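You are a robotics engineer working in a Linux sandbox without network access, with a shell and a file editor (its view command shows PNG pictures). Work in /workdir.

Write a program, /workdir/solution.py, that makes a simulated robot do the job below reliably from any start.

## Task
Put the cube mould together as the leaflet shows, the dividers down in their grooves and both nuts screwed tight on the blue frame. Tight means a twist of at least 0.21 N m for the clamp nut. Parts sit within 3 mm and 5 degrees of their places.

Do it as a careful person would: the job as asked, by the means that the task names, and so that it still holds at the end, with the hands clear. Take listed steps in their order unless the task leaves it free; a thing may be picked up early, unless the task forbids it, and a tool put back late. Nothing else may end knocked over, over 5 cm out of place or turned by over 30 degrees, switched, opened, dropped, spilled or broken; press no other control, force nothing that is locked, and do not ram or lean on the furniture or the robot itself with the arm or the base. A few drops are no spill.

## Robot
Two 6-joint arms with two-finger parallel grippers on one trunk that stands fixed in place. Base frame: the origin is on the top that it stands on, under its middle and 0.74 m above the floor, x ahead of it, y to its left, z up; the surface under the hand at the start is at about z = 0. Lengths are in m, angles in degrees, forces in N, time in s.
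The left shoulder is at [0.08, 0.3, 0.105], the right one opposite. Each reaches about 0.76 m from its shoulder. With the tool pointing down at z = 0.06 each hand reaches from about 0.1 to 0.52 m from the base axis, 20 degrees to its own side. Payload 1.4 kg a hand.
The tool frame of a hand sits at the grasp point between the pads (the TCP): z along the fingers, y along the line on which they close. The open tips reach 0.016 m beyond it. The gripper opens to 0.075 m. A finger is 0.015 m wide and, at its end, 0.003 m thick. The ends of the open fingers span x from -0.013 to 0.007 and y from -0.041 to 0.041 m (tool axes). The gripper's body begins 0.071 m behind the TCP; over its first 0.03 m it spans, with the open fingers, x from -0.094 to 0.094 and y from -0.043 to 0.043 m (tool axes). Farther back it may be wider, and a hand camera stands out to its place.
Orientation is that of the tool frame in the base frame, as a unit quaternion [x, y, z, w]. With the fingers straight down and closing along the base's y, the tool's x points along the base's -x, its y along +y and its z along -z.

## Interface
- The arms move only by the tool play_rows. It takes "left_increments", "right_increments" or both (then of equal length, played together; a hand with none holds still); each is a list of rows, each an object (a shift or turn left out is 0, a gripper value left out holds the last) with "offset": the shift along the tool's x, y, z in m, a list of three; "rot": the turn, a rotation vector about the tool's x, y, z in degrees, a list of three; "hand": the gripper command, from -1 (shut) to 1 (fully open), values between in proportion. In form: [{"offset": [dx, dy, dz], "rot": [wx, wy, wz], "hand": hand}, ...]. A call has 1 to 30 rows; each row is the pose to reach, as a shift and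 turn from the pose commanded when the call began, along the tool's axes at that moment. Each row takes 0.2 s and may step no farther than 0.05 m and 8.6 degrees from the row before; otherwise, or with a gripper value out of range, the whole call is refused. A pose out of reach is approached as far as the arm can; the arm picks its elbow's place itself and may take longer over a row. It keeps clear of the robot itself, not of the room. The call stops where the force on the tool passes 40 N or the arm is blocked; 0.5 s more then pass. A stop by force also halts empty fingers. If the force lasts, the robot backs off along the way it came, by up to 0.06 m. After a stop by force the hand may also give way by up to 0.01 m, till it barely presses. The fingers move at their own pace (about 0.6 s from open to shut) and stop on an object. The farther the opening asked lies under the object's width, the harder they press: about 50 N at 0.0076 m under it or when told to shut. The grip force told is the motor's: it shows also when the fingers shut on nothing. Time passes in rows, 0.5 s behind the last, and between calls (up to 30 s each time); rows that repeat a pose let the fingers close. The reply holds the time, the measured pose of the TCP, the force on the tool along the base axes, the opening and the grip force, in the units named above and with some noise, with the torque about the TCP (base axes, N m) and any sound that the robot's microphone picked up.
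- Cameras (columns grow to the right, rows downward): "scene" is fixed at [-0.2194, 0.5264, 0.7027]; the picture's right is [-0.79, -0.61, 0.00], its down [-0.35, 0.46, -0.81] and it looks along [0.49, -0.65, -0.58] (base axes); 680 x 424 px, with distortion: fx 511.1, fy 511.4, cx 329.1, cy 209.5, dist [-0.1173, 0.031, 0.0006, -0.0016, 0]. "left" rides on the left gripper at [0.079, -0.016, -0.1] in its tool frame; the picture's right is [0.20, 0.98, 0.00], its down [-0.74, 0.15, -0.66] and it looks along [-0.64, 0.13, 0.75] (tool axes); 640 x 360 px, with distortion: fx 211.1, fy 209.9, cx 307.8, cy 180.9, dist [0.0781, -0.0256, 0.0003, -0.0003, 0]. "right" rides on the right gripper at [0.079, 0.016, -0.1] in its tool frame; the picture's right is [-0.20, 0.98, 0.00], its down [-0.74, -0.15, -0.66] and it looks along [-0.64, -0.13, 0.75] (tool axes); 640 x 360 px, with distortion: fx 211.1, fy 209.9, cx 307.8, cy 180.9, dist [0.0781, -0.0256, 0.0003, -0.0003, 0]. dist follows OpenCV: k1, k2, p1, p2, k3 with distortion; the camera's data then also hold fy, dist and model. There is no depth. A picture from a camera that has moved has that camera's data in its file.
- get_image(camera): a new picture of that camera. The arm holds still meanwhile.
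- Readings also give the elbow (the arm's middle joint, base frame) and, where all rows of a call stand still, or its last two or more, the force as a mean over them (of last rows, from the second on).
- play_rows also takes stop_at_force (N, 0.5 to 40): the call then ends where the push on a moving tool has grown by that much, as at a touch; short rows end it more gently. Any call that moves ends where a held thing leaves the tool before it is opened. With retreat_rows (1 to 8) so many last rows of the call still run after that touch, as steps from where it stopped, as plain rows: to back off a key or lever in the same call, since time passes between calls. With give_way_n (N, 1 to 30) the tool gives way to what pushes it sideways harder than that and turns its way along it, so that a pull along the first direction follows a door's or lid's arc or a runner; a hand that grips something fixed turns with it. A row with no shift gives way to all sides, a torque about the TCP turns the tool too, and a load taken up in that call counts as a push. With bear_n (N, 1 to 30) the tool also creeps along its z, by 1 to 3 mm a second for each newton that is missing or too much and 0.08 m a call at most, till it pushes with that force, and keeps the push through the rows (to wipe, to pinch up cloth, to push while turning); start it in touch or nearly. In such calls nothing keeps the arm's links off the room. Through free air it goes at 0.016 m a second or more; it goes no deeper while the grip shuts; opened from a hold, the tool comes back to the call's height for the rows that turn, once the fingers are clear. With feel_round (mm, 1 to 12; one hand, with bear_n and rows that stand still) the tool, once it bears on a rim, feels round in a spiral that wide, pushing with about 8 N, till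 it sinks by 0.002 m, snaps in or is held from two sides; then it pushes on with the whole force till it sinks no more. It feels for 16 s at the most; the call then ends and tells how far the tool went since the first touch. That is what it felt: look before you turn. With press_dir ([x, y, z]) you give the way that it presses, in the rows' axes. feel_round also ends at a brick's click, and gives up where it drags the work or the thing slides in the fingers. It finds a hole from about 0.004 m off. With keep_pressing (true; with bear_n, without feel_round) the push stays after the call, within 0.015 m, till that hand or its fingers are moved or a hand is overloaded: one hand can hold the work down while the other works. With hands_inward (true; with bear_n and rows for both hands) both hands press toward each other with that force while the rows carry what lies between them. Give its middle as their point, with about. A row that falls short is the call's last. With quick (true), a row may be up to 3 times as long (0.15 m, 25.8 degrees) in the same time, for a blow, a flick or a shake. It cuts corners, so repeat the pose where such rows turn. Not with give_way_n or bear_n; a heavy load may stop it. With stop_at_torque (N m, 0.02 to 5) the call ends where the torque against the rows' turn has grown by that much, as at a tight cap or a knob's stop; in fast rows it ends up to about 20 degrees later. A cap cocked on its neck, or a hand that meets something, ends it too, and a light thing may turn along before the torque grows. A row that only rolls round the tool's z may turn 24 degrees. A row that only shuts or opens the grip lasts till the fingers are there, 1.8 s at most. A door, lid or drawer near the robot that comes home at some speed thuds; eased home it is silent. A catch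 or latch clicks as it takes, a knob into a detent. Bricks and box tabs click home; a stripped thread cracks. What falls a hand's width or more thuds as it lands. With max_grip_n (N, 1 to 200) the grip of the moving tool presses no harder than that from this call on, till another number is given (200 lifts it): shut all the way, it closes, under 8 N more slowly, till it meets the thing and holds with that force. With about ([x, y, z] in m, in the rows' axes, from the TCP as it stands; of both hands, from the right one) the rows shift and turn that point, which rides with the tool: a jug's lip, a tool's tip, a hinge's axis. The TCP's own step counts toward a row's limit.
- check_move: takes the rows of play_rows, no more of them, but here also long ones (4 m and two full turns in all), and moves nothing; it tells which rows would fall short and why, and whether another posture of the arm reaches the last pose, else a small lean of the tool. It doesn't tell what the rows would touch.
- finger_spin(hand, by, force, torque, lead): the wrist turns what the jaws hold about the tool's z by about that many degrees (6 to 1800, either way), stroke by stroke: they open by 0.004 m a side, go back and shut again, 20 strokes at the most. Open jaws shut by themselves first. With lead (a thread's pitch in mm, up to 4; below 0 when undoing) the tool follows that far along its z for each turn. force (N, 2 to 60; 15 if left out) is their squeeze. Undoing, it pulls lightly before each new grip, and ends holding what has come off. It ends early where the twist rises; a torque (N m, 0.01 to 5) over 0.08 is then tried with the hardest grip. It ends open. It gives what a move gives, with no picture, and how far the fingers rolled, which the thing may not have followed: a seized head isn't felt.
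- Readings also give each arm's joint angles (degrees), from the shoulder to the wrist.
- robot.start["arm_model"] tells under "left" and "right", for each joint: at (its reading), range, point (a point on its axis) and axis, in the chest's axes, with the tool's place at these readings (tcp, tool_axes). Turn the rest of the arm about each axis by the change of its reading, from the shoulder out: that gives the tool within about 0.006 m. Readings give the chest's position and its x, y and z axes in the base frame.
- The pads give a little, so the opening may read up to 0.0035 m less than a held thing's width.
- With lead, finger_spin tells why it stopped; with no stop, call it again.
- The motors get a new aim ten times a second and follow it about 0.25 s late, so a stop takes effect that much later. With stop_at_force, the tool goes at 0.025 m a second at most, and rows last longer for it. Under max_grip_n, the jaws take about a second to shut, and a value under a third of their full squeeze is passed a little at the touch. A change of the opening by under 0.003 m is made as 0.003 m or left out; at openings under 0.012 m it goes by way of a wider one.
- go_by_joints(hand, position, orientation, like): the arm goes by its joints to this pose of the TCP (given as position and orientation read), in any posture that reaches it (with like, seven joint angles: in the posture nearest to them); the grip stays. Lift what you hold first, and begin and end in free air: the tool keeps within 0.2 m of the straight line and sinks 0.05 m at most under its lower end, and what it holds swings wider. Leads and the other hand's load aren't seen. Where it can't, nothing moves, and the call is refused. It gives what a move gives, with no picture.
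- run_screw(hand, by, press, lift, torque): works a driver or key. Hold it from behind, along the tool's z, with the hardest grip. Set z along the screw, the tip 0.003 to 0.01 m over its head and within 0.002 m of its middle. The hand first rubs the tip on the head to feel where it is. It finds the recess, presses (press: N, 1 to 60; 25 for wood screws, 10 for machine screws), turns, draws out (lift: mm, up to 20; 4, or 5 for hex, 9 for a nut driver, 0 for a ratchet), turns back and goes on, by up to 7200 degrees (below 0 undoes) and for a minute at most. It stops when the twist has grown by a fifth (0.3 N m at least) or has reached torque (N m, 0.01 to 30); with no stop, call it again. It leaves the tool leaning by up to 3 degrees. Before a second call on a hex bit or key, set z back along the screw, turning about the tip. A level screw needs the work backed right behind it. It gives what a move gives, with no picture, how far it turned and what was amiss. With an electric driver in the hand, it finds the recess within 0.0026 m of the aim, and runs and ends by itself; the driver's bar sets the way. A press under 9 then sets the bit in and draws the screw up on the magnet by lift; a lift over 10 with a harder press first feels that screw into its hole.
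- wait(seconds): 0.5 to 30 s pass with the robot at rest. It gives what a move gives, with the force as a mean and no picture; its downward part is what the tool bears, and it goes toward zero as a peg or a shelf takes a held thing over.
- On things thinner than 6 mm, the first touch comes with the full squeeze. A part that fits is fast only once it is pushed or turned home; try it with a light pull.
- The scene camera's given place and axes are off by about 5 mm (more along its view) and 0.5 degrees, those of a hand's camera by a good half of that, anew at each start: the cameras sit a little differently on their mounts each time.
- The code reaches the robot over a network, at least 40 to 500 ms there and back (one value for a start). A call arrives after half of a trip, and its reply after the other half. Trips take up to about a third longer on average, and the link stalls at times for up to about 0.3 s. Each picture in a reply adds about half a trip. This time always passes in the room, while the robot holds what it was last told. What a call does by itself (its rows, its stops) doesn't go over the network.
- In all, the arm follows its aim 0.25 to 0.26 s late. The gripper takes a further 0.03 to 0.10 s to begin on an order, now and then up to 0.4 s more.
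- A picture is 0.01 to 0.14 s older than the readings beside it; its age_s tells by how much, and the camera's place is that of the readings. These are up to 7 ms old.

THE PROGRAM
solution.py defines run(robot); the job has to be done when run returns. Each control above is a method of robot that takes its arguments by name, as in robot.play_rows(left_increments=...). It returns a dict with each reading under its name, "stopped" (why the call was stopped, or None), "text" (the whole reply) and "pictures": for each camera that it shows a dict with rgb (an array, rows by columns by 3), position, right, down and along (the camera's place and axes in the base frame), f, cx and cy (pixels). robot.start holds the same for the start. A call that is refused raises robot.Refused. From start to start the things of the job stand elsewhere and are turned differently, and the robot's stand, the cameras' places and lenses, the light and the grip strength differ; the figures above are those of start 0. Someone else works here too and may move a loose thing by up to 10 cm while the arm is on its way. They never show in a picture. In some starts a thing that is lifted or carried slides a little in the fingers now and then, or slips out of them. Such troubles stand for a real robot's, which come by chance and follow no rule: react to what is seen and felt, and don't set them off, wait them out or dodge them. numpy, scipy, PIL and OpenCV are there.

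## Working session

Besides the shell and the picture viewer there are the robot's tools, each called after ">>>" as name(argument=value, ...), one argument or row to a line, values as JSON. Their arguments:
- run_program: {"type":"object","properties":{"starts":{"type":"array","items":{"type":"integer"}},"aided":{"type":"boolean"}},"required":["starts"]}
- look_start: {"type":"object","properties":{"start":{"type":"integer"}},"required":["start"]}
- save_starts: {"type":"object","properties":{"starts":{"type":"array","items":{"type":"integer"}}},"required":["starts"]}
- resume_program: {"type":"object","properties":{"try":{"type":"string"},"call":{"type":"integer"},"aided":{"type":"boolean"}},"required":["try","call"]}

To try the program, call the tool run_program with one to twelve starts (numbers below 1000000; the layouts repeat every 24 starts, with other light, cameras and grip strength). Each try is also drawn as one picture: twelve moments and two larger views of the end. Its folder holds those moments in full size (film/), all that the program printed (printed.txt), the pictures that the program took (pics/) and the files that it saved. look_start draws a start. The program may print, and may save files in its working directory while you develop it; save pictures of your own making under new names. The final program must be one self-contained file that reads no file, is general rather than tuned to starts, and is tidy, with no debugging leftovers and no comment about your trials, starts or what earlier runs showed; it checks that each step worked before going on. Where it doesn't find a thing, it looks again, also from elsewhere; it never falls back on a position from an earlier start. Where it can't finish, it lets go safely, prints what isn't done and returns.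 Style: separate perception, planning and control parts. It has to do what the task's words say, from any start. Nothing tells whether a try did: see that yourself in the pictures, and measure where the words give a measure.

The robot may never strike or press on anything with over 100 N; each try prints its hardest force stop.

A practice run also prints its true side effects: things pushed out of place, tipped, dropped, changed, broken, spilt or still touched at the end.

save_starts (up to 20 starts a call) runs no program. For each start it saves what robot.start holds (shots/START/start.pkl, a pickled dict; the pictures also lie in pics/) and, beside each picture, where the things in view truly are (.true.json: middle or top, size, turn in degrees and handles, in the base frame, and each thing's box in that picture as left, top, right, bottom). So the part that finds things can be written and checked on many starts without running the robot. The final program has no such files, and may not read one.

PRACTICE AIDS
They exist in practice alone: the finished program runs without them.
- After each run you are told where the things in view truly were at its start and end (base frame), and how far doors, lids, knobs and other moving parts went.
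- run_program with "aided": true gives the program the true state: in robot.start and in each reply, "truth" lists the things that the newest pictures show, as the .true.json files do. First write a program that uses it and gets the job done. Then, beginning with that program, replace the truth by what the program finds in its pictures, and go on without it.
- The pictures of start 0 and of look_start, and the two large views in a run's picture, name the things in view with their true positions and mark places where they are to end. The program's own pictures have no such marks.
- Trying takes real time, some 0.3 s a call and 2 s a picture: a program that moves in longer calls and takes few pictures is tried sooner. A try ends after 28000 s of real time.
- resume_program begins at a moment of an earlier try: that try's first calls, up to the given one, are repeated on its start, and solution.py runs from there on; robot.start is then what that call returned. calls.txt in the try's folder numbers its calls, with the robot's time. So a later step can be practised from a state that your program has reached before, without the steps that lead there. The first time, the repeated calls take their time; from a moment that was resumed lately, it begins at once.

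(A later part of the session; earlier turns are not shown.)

```bash
cd /workdir; cat src/b_models.py; cat dev/harness.py dev/mk.sh
```

```text
# ======================================================================================
# Models: the arm
# ======================================================================================

SIDES = ("left", "right")
FOOT = {"left": np.array([0.06, 0.3, 0.0]), "right": np.array([0.06, -0.3, 0.0])}
JOINT_AXES = (Z, Y, Y, Y, X, Z)
JOINT_STEPS = np.array([(0, 0, 0), (0.02, 0, 0.105), (0, 0, 0.264), (0.245, 0, 0.06), (0, 0, -0.074), (0, 0, 0)])
JOINT_LOW = np.array([-148, -88, -66, -178, -88, -118]) * DEG
JOINT_HIGH = np.array([148, 118, 85, -2, 88, 118]) * DEG
WRIST_TO_TOOL = pose(DOWN, (-0.044, 0.0, -0.1663))
FULL_GAP = 0.075
TIP = 0.016


def other_side(side):
    return SIDES[side == "left"]


def camera_mount(sign):
    axes = [[0.2029 * sign, -0.7384, -0.6431], [0.9792, 0.153 * sign, 0.1332 * sign], [0.0, -0.6568, 0.754]]
    return pose(Rotation.from_matrix(axes).as_matrix(), (0.0786, -0.0163 * sign, -0.0996))


MOUNT = {"left": camera_mount(1), "right": camera_mount(-1)}


def arm_frames(side, joints):
    """The frames of the six joints and, last, of the tool."""
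    frames = [pose(None, FOOT[side])]
    for axis, step, angle in zip(JOINT_AXES, JOINT_STEPS, joints):
        frames.append(frames[-1] @ pose(turn(axis * angle), step))
    return frames[1:] + [frames[-1] @ WRIST_TO_TOOL]


def arm_joints(side, tool):
    """The elbow-up joint angles that give this tool pose, or None if it is too far."""
    wrist = tool @ inverse(WRIST_TO_TOOL)
    x, y, z = wrist[:3, 3] - FOOT[side]
    swing = np.arctan2(y, x)
    axes = turn(-Z * swing) @ wrist[:3, :3]
    pitch = np.arctan2(axes[0, 2], axes[2, 2])
    out = np.hypot(x, y) - JOINT_STEPS[1, 0] - JOINT_STEPS[4, 2] * np.sin(pitch)
    up = z - JOINT_STEPS[1, 2] - JOINT_STEPS[4, 2] * np.cos(pitch)
    upper, fore = np.linalg.norm(JOINT_STEPS[2:4], axis=1)
    cosine = (out ** 2 + up ** 2 - upper ** 2 - fore ** 2) / (2 * upper * fore)
    if abs(cosine) > 1:
        return None
    bend = np.arccos(cosine)
    shoulder = np.arctan2(out, up) - np.arctan2(fore * np.sin(bend), upper + fore * cosine)
    elbow = bend - np.arctan2(JOINT_STEPS[3, 0], JOINT_STEPS[3, 2])
    return np.array([swing, shoulder, elbow, pitch - shoulder - elbow,
                     np.arcsin(np.clip(-axes[1, 2], -1, 1)), np.arctan2(axes[1, 0], axes[1, 1])])


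def joint_room(joints):
    """How far the joints are from the nearest end of their range."""
    return -np.pi if joints is None else min((joints - JOINT_LOW).min(), (JOINT_HIGH - joints).min())


def finger_slices(*slices):
    """Corners of a finger from its cross sections: height, rear edge and thickness in mm."""
    return np.array([(x, y, z) for z, rear, thick in slices for x in (rear, 7) for y in (0, thick)]) * MM


FINGER = Solids([finger_slices((16, -6, 2.7), (1, -18.5, 5.5), (-11, -29, 7.7)),
                 finger_slices((-11, -29, 7.7), (-52, -68, 25.5)),
                 finger_slices((-52, -68, 25.5), (-70, -94, 25.5))])
PALM = Solids([prism(rectangle(0.102, 0.096, -0.043), -0.1, -0.064)])


def finger_poses(gap):
    """Where the two fingers are in the tool frame; the second one is a mirror image."""
    return [pose(np.diag([1.0, sign, 1.0]), (0, sign * gap / 2, 0)) for sign in (1, -1)]


def strung(start, end, count, radius):
    return balls(np.linspace(start, end, count), radius)


FINGER_BALLS = balls(surface_points(FINGER.bodies, 7 * MM))
WRIST_BALLS = np.vstack([balls(surface_points(PALM.bodies, 16 * MM), 2 * MM),
                         strung((-0.044, 0, -0.118), (-0.044, 0, -0.166), 3, 0.037),
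                         strung((-0.015, 0, -0.125), (0.079, 0, -0.11), 6, 0.016)])
UPPER_ARM_BALLS = 6
LINK_BALLS = {1: strung((0, 0, 0.06), (0, 0, 0.264), UPPER_ARM_BALLS, 0.037),
              2: np.vstack([strung((0, 0, 0), (0.05, 0, 0.055), 3, 0.052),
                            strung((0.08, 0, 0.06), (0.245, 0, 0.06), 6, 0.043)]),
              3: np.array([(0, 0, -0.035, 0.04), (0.03, 0, -0.07, 0.043), (0.062, 0, -0.07, 0.043)])}


def hand_balls(side, gap):
    """Balls that cover a hand with its camera, in the tool frame."""
    camera = balls([apply(MOUNT[side], (0, 0, -0.008))], 0.02)
    return np.vstack([moved_balls(finger, FINGER_BALLS) for finger in finger_poses(gap)] + [WRIST_BALLS, camera])


def link_balls(frames):
    return np.vstack([moved_balls(frames[joint], rows) for joint, rows in LINK_BALLS.items()])


def arm_balls(frames):
    """Few balls that cover a whole arm with its hand."""
    hand = [(-0.044, 0, -0.14, 0.045), (-0.044, 0, -0.07, 0.072), (-0.01, 0, -0.015, 0.05), (0.06, 0, -0.11, 0.045)]
    return np.vstack([link_balls(frames), moved_balls(frames[-1], np.array(hand))])


def pedestal(side):
    x, y, _ = FOOT[side]
    return [prism(circle(0.046, x + 0.005, y, 8), 0, 0.14), prism(rectangle(0.075, 0.205, x, y), 0, 0.008)]


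PEDESTALS = {side: Solids(pedestal(side)) for side in SIDES}
TRUNK = Solids([prism(circle(0.052, corners=12), 0, 0.115),
                np.vstack([prism(circle(0.028, x, corners=8), z, z + 0.01) for x, z in ((0, 0.1), (-0.165, 0.54))]),
                prism(circle(0.03, -0.16, corners=8), 0.54, 0.64), prism(rectangle(0.085, 0.135, -0.122), 0.62, 0.7)])


# ======================================================================================
# Models: the things
# ======================================================================================

# Mixes of red, green and blue, each counted against the table's wood, in which a thing stands out.
TINTS = {"dark": (-0.75, -0.45, 0.2), "steel": (-0.9, -0.3, 1.2), "blue": (-0.95, -0.1, 0.75),
         "brass": (0.9, 0.5, -1.4), "light": (0.7, 0.5, 0.0), "black": (-0.35, -0.4, -0.3),
         "paper": (-0.7, 0.0, 1.0)}
TINT_NAMES = list(TINTS)
OUTLINE, CREASE, ALWAYS = range(3)


def rim(outline, height, facing, tint, mode=OUTLINE, step=3 * MM):
    """Samples along the rim of a level face that faces up (1) or down (-1).

    A row holds the point, the rim's direction, the normals of the face and of the flank, the tint and
    the mode. An OUTLINE counts only where it borders the background, a CREASE wherever the face shows.
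    """
    rows = []
    for start, end in zip(outline, np.roll(outline, -1, axis=0)):
        along = unit(end - start)
        count = max(1, round(np.linalg.norm(end - start) / step))
        for share in (np.arange(count) + 0.5) / count:
            rows.append([*(start + share * (end - start)), height, *along, 0, 0, 0, facing,
                         along[1], -along[0], 0, TINT_NAMES.index(tint), mode])
    return np.array(rows)


def uprights(outline, bottom, top, tint, step=3 * MM):
    """Samples along the upright edges of a prism, in the form of rim()."""
    along = unit(np.roll(outline, -1, axis=0) - outline)
    normals = np.c_[along[:, 1], -along[:, 0], np.zeros(len(along))]
    return np.array([[*corner, z, *Z, *before, *after, TINT_NAMES.index(tint), OUTLINE]
                     for corner, before, after in zip(outline, np.roll(normals, 1, axis=0), normals)
                     for z in np.arange(bottom + step / 2, top, step)])


def carried(frame, edges):
    """Edge samples moved by a pose."""
    directions = edges[:, 3:12].reshape(-1, 3) @ frame[:3, :3].T
    return np.c_[apply(frame, edges[:, :3]), directions.reshape(-1, 9), edges[:, 12:]]


def silhouette(outline, bottom, top, tint, step=3 * MM):
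    return np.vstack([rim(outline, top, 1, tint, step=step), rim(outline, bottom, -1, tint, step=step),
                      uprights(outline, bottom, top, tint, step)])


class Shape:
    """What is known of a kind of thing: its convex bodies and the edges that show in pictures."""

    def __init__(self, name, bodies, edges):
        self.name = name
        self.solids = Solids(bodies)
        self.edges = np.vstack(edges)

    def balls(self):
        return balls(surface_points(self.solids.bodies, 9 * MM))

    def lying(self, roll, pitch):
        """The pose in which the thing lies on the table at the origin, turned by these degrees about x or y."""
        rotation = turn(np.array([roll, pitch, 0]) * DEG)
        return pose(rotation, -rotation @ self.solids.centre * (1, 1, 0) - Z * (self.solids.corners @ rotation[2]).min())

    def half_turns(self):
        """The thing as it is, and turned half round about each of its axes."""
        return [nudge(np.r_[0, 0, 0, axis * np.pi], self.solids.centre) for axis in (0 * Z, Z, X, Y)]


TABLE_SIZE = (0.8, 1.2)
PLATE, WALL_HEIGHT, FRAME_HEIGHT, NUT_HEIGHT = 0.012, 0.050, 0.012, 0.016
STUD_X, STUD_TOP, STUD_RADIUS = 0.120, 0.094, 0.004
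PIN_X, PIN_Y, PIN_TOP = 0.107, 0.033, 0.028
WALL_WIDTH, WALL_END, LUG_END, LUG_HEIGHT = 0.016, 0.093, 0.115, 0.008
GROOVES, GROOVE_WIDTH, GROOVE_DEPTH = (-0.084, -0.028, 0.028, 0.084), 0.0072, 0.004
DIVIDER_THICK, DIVIDER_WIDTH = 0.006, 0.057
SLOTS, SLOT_FLOOR = (-0.066, -0.022, 0.022, 0.066), 0.010
WINDOW_LENGTH, WINDOW_WIDTH, FRAME_WIDTH = 0.162, 0.050, 0.082
NUT_RADIUS, HUB_RADIUS, HUB_HEIGHT = 0.0143, 0.0075, 0.006
WALL_TOP = PLATE + WALL_HEIGHT
FRAME_TOP = WALL_TOP + FRAME_HEIGHT
THREAD_START, THREAD_PITCH = 0.0815, 0.00125


def base_shape():
    plate = rectangle(0.274, 0.116)
    studs = [prism(circle(STUD_RADIUS, x, corners=8), PLATE, STUD_TOP) for x in (-STUD_X, STUD_X)]
    pins = [prism(rectangle(0.006, 0.006, x, y), PLATE, PIN_TOP) for x in (-PIN_X, PIN_X) for y in (-PIN_Y, PIN_Y)]
    return Shape("base", [prism(plate, 0, PLATE)] + studs + pins, [silhouette(plate, 0.002, PLATE, "dark", 4 * MM)])


def wall_shape():
    """The grooves are on the wall's -y side."""
    half, floor = WALL_WIDTH / 2, WALL_WIDTH / 2 - GROOVE_DEPTH
    top = [(-WALL_END, -half), (WALL_END, -half), (WALL_END, half)]
    for x in GROOVES[::-1]:
        right, left = x + GROOVE_WIDTH / 2, x - GROOVE_WIDTH / 2
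        top += [(right, half), (right, floor), (left, floor), (left, half)]
    top = -np.array(top + [(-WALL_END, half)])
    lug = rectangle(LUG_END - WALL_END, WALL_WIDTH, (LUG_END + WALL_END) / 2)
    lugs = [prism(outline, 0, LUG_HEIGHT) for outline in (lug, -lug)]
    lug_rim = rim(rectangle(2 * LUG_END, WALL_WIDTH), LUG_HEIGHT, 1, "steel", CREASE)
    holes = [rim(circle(0.0036, x, corners=8)[::-1], LUG_HEIGHT, 1, "steel", CREASE) for x in (-PIN_X, PIN_X)]
    return Shape("wall", [prism(rectangle(2 * WALL_END, WALL_WIDTH), 0, WALL_HEIGHT)] + lugs,
                 [rim(top, WALL_HEIGHT, 1, "steel", CREASE, 2 * MM), lug_rim[np.abs(lug_rim[:, 0]) > WALL_END]] + holes)


def divider_shape():
    """The broad faces mirror their surroundings, so only the rims of the narrow faces count."""
    outline = rectangle(DIVIDER_THICK, DIVIDER_WIDTH)
    edges = [rim(outline, WALL_HEIGHT, 1, "brass", CREASE, 2 * MM), rim(outline, 0, -1, "brass", CREASE, 2 * MM)]
    end = rim(rectangle(DIVIDER_THICK, WALL_HEIGHT), DIVIDER_WIDTH / 2, 1, "brass", CREASE, 2 * MM)
    edges += [carried(pose(turn(X * sign * 90 * DEG), Z * WALL_HEIGHT / 2), end) for sign in (1, -1)]
    edges = np.vstack(edges)
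    return Shape("divider", [prism(outline, 0, WALL_HEIGHT)], edges[edges[:, 11] < 0.5])


def frame_shape(tip_width=0.032, shoulder=0.100):
    end = np.array([(shoulder, -FRAME_WIDTH / 2), (0.136, -tip_width / 2), (0.136, tip_width / 2),
                    (shoulder, FRAME_WIDTH / 2)])
    end_body = np.vstack([end, [(WINDOW_LENGTH / 2, y) for y in (FRAME_WIDTH / 2, -FRAME_WIDTH / 2)]])
    rails = [rectangle(WINDOW_LENGTH + 0.002, (FRAME_WIDTH - WINDOW_WIDTH) / 2, 0, sign * (FRAME_WIDTH + WINDOW_WIDTH) / 4)
             for sign in (1, -1)]
    window = rectangle(WINDOW_LENGTH, WINDOW_WIDTH)[::-1]
    return Shape("frame", [prism(outline, 0, FRAME_HEIGHT) for outline in rails + [end_body, -end_body]],
                 [rim(outline, FRAME_HEIGHT, 1, "blue", CREASE) for outline in (np.vstack([end, -end]), window)])


def nut_shape():
    """A knurled disc that stands on a narrow hub."""
    return Shape("nut", [prism(circle(NUT_RADIUS, corners=12), HUB_HEIGHT, NUT_HEIGHT),
                         prism(circle(HUB_RADIUS, corners=8), 0, HUB_HEIGHT)],
                 [silhouette(circle(NUT_RADIUS, corners=36), HUB_HEIGHT, NUT_HEIGHT, "black"),
                  silhouette(circle(HUB_RADIUS, corners=18), 0, HUB_HEIGHT, "black")])


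def holder_shape():
    plate = rectangle(0.180, 0.076)
    ribs = [prism(rectangle(0.018, 0.066, x), SLOT_FLOOR, 0.022) for x in SLOTS]
    return Shape("holder", [prism(plate, 0, SLOT_FLOOR)] + ribs, [silhouette(plate, 0, SLOT_FLOOR, "dark", 4 * MM)])


BOARD = pose(turn(X * 59.7 * DEG), (0.0, -0.0965, 0.008))
BOARD_WIDTH, BOARD_HEIGHT = 0.42, 0.297
TOP_VIEW = (0.137, 0.057, 0.126, 0.061)


def leaflet_shape():
    """A board that leans back over its foot and faces -y, with a dark picture of the mould from above."""
    profile = [(-0.0965, 0.0), (-0.0965, 0.008), (0.054, 0.265), (0.06, 0.262), (0.0965, 0.0)]
    border = rim(rectangle(BOARD_WIDTH, BOARD_HEIGHT, 0, BOARD_HEIGHT / 2 - 0.003), 0, 1, "paper", CREASE, 10 * MM)
    edges = np.vstack([border[border[:, 1] < 0.1], rim(rectangle(*TOP_VIEW), 0, 1, "black", CREASE, 6 * MM)])
    body = [(x, y, z) for x in (-BOARD_WIDTH / 2, BOARD_WIDTH / 2) for y, z in profile]
    return Shape("leaflet", [body], carried(BOARD, edges))


def fingers_shape(gap):
    """Both fingers in the tool frame, with their outer front edges and inner rear edges."""
    lines = [(Y, [(6.45, 3.4, 12), (6.4, 5.45, 1), (6.4, 7.45, -10.5), (6.4, 14.7, -28), (6.3, 22.3, -46)]),
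             (-Y, [(-5.85, 0.1, 15), (-9.25, 0.05, 11), (-18.4, 0.15, 1), (-33.9, 1.25, -16), (-51.2, 2.45, -35)])]
    edges = [[*apply(finger, start + share * (end - start)), *finger[:3, :3] @ unit(end - start), 0, 0, 0,
              *finger[:3, :3] @ outward, TINT_NAMES.index("black"), ALWAYS]
             for finger in finger_poses(gap) for outward, line in lines
             for start, end in itertools.pairwise(np.array(line) * MM) for share in np.arange(0.1, 1, 0.2)]
    return Shape("fingers", [apply(finger, body) for finger in finger_poses(gap) for body in FINGER.bodies], edges)


BASE, WALL, DIVIDER = base_shape(), wall_shape(), divider_shape()
FRAME, NUT, HOLDER, LEAFLET = frame_shape(), nut_shape(), holder_shape(), leaflet_shape()



# ---- development only ----
import pickle, time, traceback, zlib
np.set_printoptions(precision=2,suppress=True,linewidth=200)
class Tape:
    def __init__(s,robot):
        s.robot=robot;s.Refused=robot.Refused;s.start=robot.start;s.log=[('start',{},robot.start)];s.truth=robot.start.get('truth');s.n=0
    def __getattr__(s,name):
        def call(**kw):
            s.n+=1
            try: rep=getattr(s.robot,name)(**kw)
            except s.Refused as e:
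                s.log.append((name,kw,('refused',str(e))));raise
            s.log.append((name,kw,rep))
            if rep.get('truth'): s.truth=rep['truth']
            snd=[l for l in rep.get('text','').split('\n') if 'sound' in l or 'heard' in l]
            if snd: say('SOUND',snd)
            ln=[l for l in rep.get('text','').split('\n') if 'leant' in l or 'ramm' in l]
            if ln and not getattr(LOG,'x',0) and sum('LEANT' in l for l in LOG)<3: print('LEANT',ln[0])
            return rep
        return call
    def dump(s): pickle.dump(s.log,open('tape.pkl','wb'))
def e6(A,B):
    d=inverse(B)@A;return np.r_[d[:3,3]/MM,turn_of(d)/DEG].round(1)
LOG=[];TAPE=[None];_print=print
def say(*a): LOG.append(f'[{TAPE[0].n}] '+' '.join(str(x) for x in a))
def print(*a): say('PRINT',*a);_print(f'[{TAPE[0].n}]',*a)
def wrapm(cls,name,before=None,after=None):
    f=getattr(cls,name)
    def g(s,*a,**k):
        if before: say(name,before(s,*a,**k))
        r=f(s,*a,**k)
        if after: say(' ',name,after(s,r,*a,**k))
        return r
    setattr(cls,name,g)
def P3(F): return f'({F[0,3]:.3f},{F[1,3]:.3f},{F[2,3]:.3f},{yaw_of(F)/DEG:.0f})'
def ms(M): return ' '.join(f'{m.thing.shape.name}:{m.agreeing.sum()}/{len(m.edges)}' for m in M)
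_spot=spot
def spot(w,v,t,guess=None):
    r=_spot(w,v,t,guess)
    if r or guess is not None: say('  spot',v.camera,t.shape.name,r and P3(w.pose(t)),r and ms([w.last.get(t)] if w.last.get(t) else []),'' if guess is None or not r else e6(w.pose(t),guess))
    return r
World.last={}
_obs=World.observe
def obs(s,v,things,widest=12):
    M=_obs(s,v,things,widest);s.lastM=M;return M
World.observe=obs
wrapm(Scout,'check_base',None,lambda s,r,v,others=(),widest=12:ms(s.world.lastM)+' '+' '.join(str(np.r_[s.world.value(t)[:3]/MM,s.world.value(t)[3:]/DEG].round(1)) for t in others))
_fl=fit_load
def fit_load(w,v,t,sigma):
    r=_fl(w,v,t,sigma);say('  load',r,ms(w.lastM),np.r_[w.value(t)[:3]/MM,w.value(t)[3:]/DEG][[0,2,4]].round(1));return r
wrapm(Scout,'search',lambda s,w:[t.shape.name for t in w],lambda s,r,w:[t.shape.name for t in s.missing])
wrapm(Scout,'calibrate',None,lambda s,r,side:(side,(s.world.value((side,'zero'))/DEG).round(1)))
wrapm(Job,'take_up',lambda s,a,t:f'{t.thing.shape.name} {a.side} lean {tilt_of(t.grasp.tool)/DEG:.0f} at {t.grasp.tool[:3,3]/MM} cost {t.cost:.1f} -> {"base" if t.goal.parent else "table"} {P3(t.goal.local)}',lambda s,r,a,t:f'gap {a.gap} sag {a.sag[:3]/MM} F {a.force} M {a.moment}')
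wrapm(Job,'work_in',None,lambda s,r,a,entry,feet,level,*x:f'{r} depth {s.depths(a,feet,level)/MM} miss {e6(s.world.pose(a.load),entry)} F {a.force}')
wrapm(Job,'press_down',None,lambda s,r,a,f:f'miss {e6(s.world.pose(a.load),f)} F {a.force}')
wrapm(Job,'put_in',None,lambda s,r,a,p,v:f'{p.shape.name} {e6(s.world.local_pose(p.thing),p.local@v)}')
wrapm(Job,'reach_for',None,lambda s,r,n:f'{r[0].side} span {4*len(r[1])-4} lean {tilt_of(r[1][0])/DEG:.0f}')
wrapm(Job,'run_down',None,lambda s,r,n,g:r)
wrapm(Job,'tighten',None,lambda s,r,n:(r,s.twists.get(n)))
_run=run
def run(robot):
    TAPE[0]=robot=Tape(robot);t0=time.process_time()
    try: _run(robot)
    except Exception: print(traceback.format_exc()[-700:])
    finally:
        say('cpu',round(time.process_time()-t0));open('log.txt','w').write('\n'.join(LOG)+'\n');robot.dump()
#!/bin/bash
cd /workdir; for f in src/*.py; do cat $f; echo; echo; done | python3 -c "import sys,re;print(re.sub(r\"\\n{4,}\",\"\\n\\n\\n\",sys.stdin.read()).rstrip())" > /tmp/final.py; cat /tmp/final.py dev/harness.py "$@" > solution.py; python3 -c "import ast;ast.parse(open('solution.py').read())"
```

```bash
cd /workdir; cat dev/drop1.py; cat dev/ff.py; cat dev/D.py; cat /tmp/ff.sh; cat dev/mock.py; cat dev/ed.py
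```

```text
def wstate(w):
    ix=lambda k: w.listed.index(k) if isinstance(k,Thing) and k in w.listed else 'fingers' if k is w.fingers else k
    return dict(things=[(t.shape.name,ix(t.parent),t.local.copy(),t.pivot.copy(),t.lost) for t in w.listed],slots={ix(k):v for k,v in w.slots.items()},error=w.error.copy(),cov=w.covariance.copy(),joints=dict(w.joints),gaps=dict(w.gaps),wood=dict(w.wood))
def _run(robot):
    job=Job(robot);job.survey();w=job.world
    rng=np.random.default_rng(int(robot.start['pictures']['scene']['rgb'].sum())%100000)
    mounted=rng.integers(0,3)
    for _ in range(mounted): job.persist(lambda: job.mount_one(job.steps[0]),8)
    fixed=[p.thing for p in job.steps[0]]
    pool=[t for t in w.listed if t.shape in HANDLING and t not in fixed]
    rng.shuffle(pool);out=[];spots=[]
    for thing in pool:
        try:
            pl=Planner(w,thing);tr=pl.direct([pl.start])
            if tr is None or any(np.linalg.norm(w.pose(thing)[:2,3]-s)<0.07 for s in spots): continue
            arm=job.arms[tr.grasp.side];w.floor=0;was=w.pose(thing);job.take_up(arm,tr)
            mode=rng.choice(['near','free','base'],p=[.35,.4,.25])
            def goals():
                for k in range(300):
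                    if mode=='near': c=was[:2,3]+rng.normal(0,0.025,2)
                    elif mode=='base': c=w.pose(job.base)[:2,3]+rng.normal(0,0.05,2)
                    else: c=FOOT[arm.side][:2]+rng.uniform((0.12,-0.25),(0.45,0.25))
                    if w.table.depth(balls([(*c,0)]))<0.13: continue
                    f=pose(turn(np.r_[rng.normal(0,0.3,2),0])@turn(Z*(yaw_of(was)+rng.normal(0,0.7))),(*c,rng.uniform(0.05,0.15)))
                    j=w.joints_for(arm.side,arm.tool_for(f))
                    if joint_room(j)>LIMIT_ROOM: yield j
            job.visit(arm.side,goals())
            last=w.pose(thing);job.lose(thing);arm.grip(0.06);arm.rise(0.04);w.floor=STUD_TOP
            rec=dict(index=w.listed.index(thing),last=last,was=was,mode=mode,views=[])
            c=apply(last,thing.shape.solids.centre)*(1,1,0);spots.append(c[:2])
            pts=c+np.c_[circle(thing.shape.solids.radius+0.05),np.zeros(16)]
            job.park(other_side(arm.side));eyes=[]
            P=list(itertools.islice(viewpoints(w,arm.side,pts,(0.2,0.32),job.random),30))
            eye=lambda j:(arm_frames(arm.side,j)[-1]@MOUNT[arm.side])[:3,3]
            for k in range(3):
                if eyes: P.sort(key=lambda j:-min(np.linalg.norm(eye(j)-e) for e in eyes))
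                arm.travel(P,FULL_GAP);eyes.append(eye(arm.joints));v=arm.look()
                rec['views'].append(dict(wstate(w),camera=arm.side,n=robot.n,truth=robot.truth))
            out.append(rec);pickle.dump(out,open('drops.pkl','wb'))
        except Trouble as t:
            print('T',t);job.back_off()
    print(len(out),'drops')
import sys;sys.path.insert(0,'/workdir/dev')
from D import *
def wire(im,s,shape,F,col=(0,255,0),k=1):
    for b in shape.solids.bodies:
        p=s.view.project(apply(inverse(s.eye)@F,b))
        if np.abs(p).max()<3000: cv2.polylines(im,[cv2.convexHull((((p+.5)*k-.5)*16).astype(np.int32))],True,col,1,cv2.LINE_AA,4)
def sights_of(r,found):
    S=[]
    for d in r['views']:
        w,v,(t,),_=rebuild(d);w.table=Solids([apply(TABLES[int(r['id'].split('.')[0])%24],prism(rectangle(*TABLE_SIZE),-1,2))])
        for i,F in found.items():
            if w.listed[i].lost : w.put(w.listed[i],None,F,spread(1,1))
        S.append(Sight(w,v,t,r['c']*(1,1,0)))
    return S,w,t
if __name__=='__main__':
    part=int(sys.argv[1]);ims=[];st=None;res={}
    R=list(drops());starts=sorted({r['id'].split('.')[0] for r in R})[part::2]
    for r in R:
        s=r['id'].split('.')[0]
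        if s not in starts: continue
        if s!=st: found={};st=s
        if len(sys.argv)>2 and r['name'] not in sys.argv[2]:
            F=pickle.load(open(f'/tmp/ff{part}.pkl','rb'))[r['id']];res[r['id']]=F
            if F is not None: found[r['index']]=F
            continue
        if s!=st: found={};st=s
        t0=time.process_time();S,w,t=sights_of(r,found);t1=time.process_time();F,q=find_fallen(w,S);t2=time.process_time()
        T=r['true'];res[r['id']]=F
        if F is None: print(r['id'],r['name'],'none');continue
        found[r['index']]=F;c=apply(F,t.shape.solids.centre)
        b=next((u for u in r['views'][0]['truth'] if u['name']=='mould base'),None)
        e=(c-T['centre'])*1000;sup=np.array([x.support(F[None],700,.7)[:,0] for x in S])
        S2,w2,_=sights_of(r,found);F2,q2=find_fallen(w2,S2);a2=sum(x.support(F2[None],700,.7)[:,0] for x in S2)[0]
        print(r['id'],r['name'][0],'e',e.round(0).astype(int),'tilt',round(np.arccos(F[2,2].clip(-1,1))/DEG),T['tilt'],'q %.2f'%q,int(sup[:,0].sum()),'neg %.2f'%q2,int(a2),flush=True)
        for x,d in zip(S,r['views']):
            h=45 if r['name']=='divider' else 22 if r['name']=='nut' else 130;k=110/(2*h)
            im=cv2.resize(np.ascontiguousarray(d['pic']['rgb'][:,:,::-1]),None,fx=k,fy=k,interpolation=cv2.INTER_AREA if k<1 else cv2.INTER_CUBIC);wire(im,x,t.shape,F,k=k)
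            p=x.view.project(apply(inverse(x.eye),[c]))[0].clip(0,640)*k
            ims.append(lab(cv2.getRectSubPix(im,(110,110),tuple(p.astype(float))),r['id']))
    mont(ims,f'/workdir/pics/ff{part}.png',12);pickle.dump(res,open(f'/tmp/ff{part}.pkl','wb'))
from S import *
TABLES=pickle.load(open('/workdir/dev/tables.pkl','rb'))
def drops(run='023'):
    for f in sorted(glob.glob(f'/workdir/runs/{run}_*/drops.pkl')):
        L=pickle.load(open(f.replace('drops','tape'),'rb'));st=int(f.split('start')[1].split('/')[0])
        for k,r in enumerate(pickle.load(open(f,'rb'))):
            r['name']=r['views'][0]['things'][r['index']][0];r['id']=f'{st}.{k}'
            for v in r['views']: v['pic']=L[v['n']][2]['pictures'][v['camera']];v['others']=[r['index']]
            old=[]
            rel=max(n for n,e in enumerate(L[:r['views'][0]['n']]) if e[0]=='play_rows' and abs(list(e[1].values())[0][0].get('hand',0)-0.6)<1e-6)
            for e in L[:rel]:
                if isinstance(e[2],dict): old+=e[2].get('truth') or []
            c=apply(r['last'],globals()[r['name'].upper()].solids.centre)
            C=[t for v in r['views'] for t in v['truth'] if KINDS[t['name']].lower()==r['name'] and not any(u['name']==t['name'] and np.allclose(u['centre'],t['centre'],atol=1.5e-3) and abs(u['yaw']-t['yaw'])<2 for u in old)]
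            r['true']=min(C,key=lambda t:np.linalg.norm(np.array(t['centre'])[:2]-c[:2])) if C else None;r['c']=c
            yield r
cd /workdir; export OMP_NUM_THREADS=1
(python3 dev/ff.py 0 $1 > /tmp/ff0.txt 2>&1 & python3 dev/ff.py 1 $1 > /tmp/ff1.txt 2>&1; wait); cat /tmp/ff0.txt /tmp/ff1.txt | sed 's/  */ /g' | sort -k2,2 -s
python3 -c "
import cv2,numpy as np
cv2.imwrite('pics/m.png',np.vstack([cv2.imread(f'pics/ff{i}.png') for i in (0,1)]))"
"""kinematic stand-in for the robot, with perfect sight"""
import sys
sys.path.insert(0,'/workdir/dev')
from S import *
class Mock:
    class Refused(Exception): pass
    def __init__(s,i):
        s.start=pickle.load(open(f'/workdir/shots/{i}/start.pkl','rb'));s.start['truth']=truth_all(i)
        s.T={d:pose(Rotation.from_quat(s.start[d+'_orientation']).as_matrix(),s.start[d+'_position']) for d in SIDES};s.gap={d:0.075 for d in SIDES};s.rows=0;s.width=0.016
    def reply(s):
        r={'stopped':None,'text':''}
        for d in SIDES: r.update({d+'_position':s.T[d][:3,3].tolist(),d+'_orientation':Rotation.from_matrix(s.T[d][:3,:3]).as_quat().tolist(),d+'_ft_force':[0,0,0],d+'_moment':[0,0,.4],d+'_finger_gap':s.gap[d]})
        return r
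    def play_rows(s,**kw):
        for d in SIDES:
            T0=s.T[d]
            for row in kw.get(d+'_increments',[]):
                T=T0@pose(turn(np.array(row['rot'])*DEG),row['offset']);a,b=separation(T,s.T[d]);assert a<0.05 and b<8.6*DEG,(a,b/DEG)
                s.T[d]=T;s.rows+=1
                if 'hand' in row: s.gap[d]=(row['hand']+1)/2*0.075 or s.width
        return s.reply()
    def get_image(s,camera):
        p=dict(s.start['pictures'][camera]);p['rgb']=np.zeros_like(p['rgb'])+np.uint8([180,150,105])
        if camera in SIDES:
            C=s.T[camera]@MOUNT[camera];p.update(position=C[:3,3],right=C[:3,0],down=C[:3,1],along=C[:3,2])
        return {'pictures':{camera:p}}
def play(i):
    os.chdir('/tmp');ns={};exec(compile(open('/workdir/solution.py').read(),'/workdir/solution.py','exec'),ns)
    m=Mock(i);T=[t for t in m.start['truth'] if t['name']!='mould divider']
    if not any(t['name']=='leaflet' for t in T): T+=[t for t in truth_of(tape2(i+24)) if t['name']=='leaflet']
    def fspot(w,v,t,guess=None):
        if guess is None:
            k=next((u for u in T if KINDS[u['name']].lower()==t.shape.name),None)
            if k is None: return False
            T.remove(k);guess=flat_pose(*k['centre'][:2],k['yaw']*DEG)
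        w.put(t,None,guess,resting(.5,.3));return True
    def fobs(s,v,things,widest=12):
        s.covariance*=0.02/np.maximum(1e-9,1) if s.covariance.max()>1e-5 else 1
        M=[ns['Match'](t,np.zeros((20,14)),None,None,np.ones(20)) for t in things]
        for x in M: x.misses=np.zeros(20)
        return M
    ns['_spot']=fspot;ns['_obs']=fobs
    tu=ns['Job'].take_up
    def take_up(s,a,t): m.width=ns['HANDLING'][t.thing.shape].width;return tu(s,a,t)
    ns['Job'].take_up=take_up;ns['Tape'].dump=lambda s:0
    print(i,end=': ');ns['run'](m);print('   rows',m.rows,ns['LOG'][-1],flush=True)
if __name__=='__main__':
    for i in sys.argv[1:]: play(int(i))
def sub(f,a,b,n=1):
    f='/workdir/'+f;s=open(f).read();assert s.count(a)>=1,(f,a);open(f,'w').write(s.replace(a,b) if n==0 else s.replace(a,b,n))
A,B,C,D,P,F,G,H='src/a_geometry.py','src/b_models.py','src/c_perception.py','src/d_search.py','src/e_planning.py','src/f_arm.py','src/g_job.py','dev/harness.py'
```

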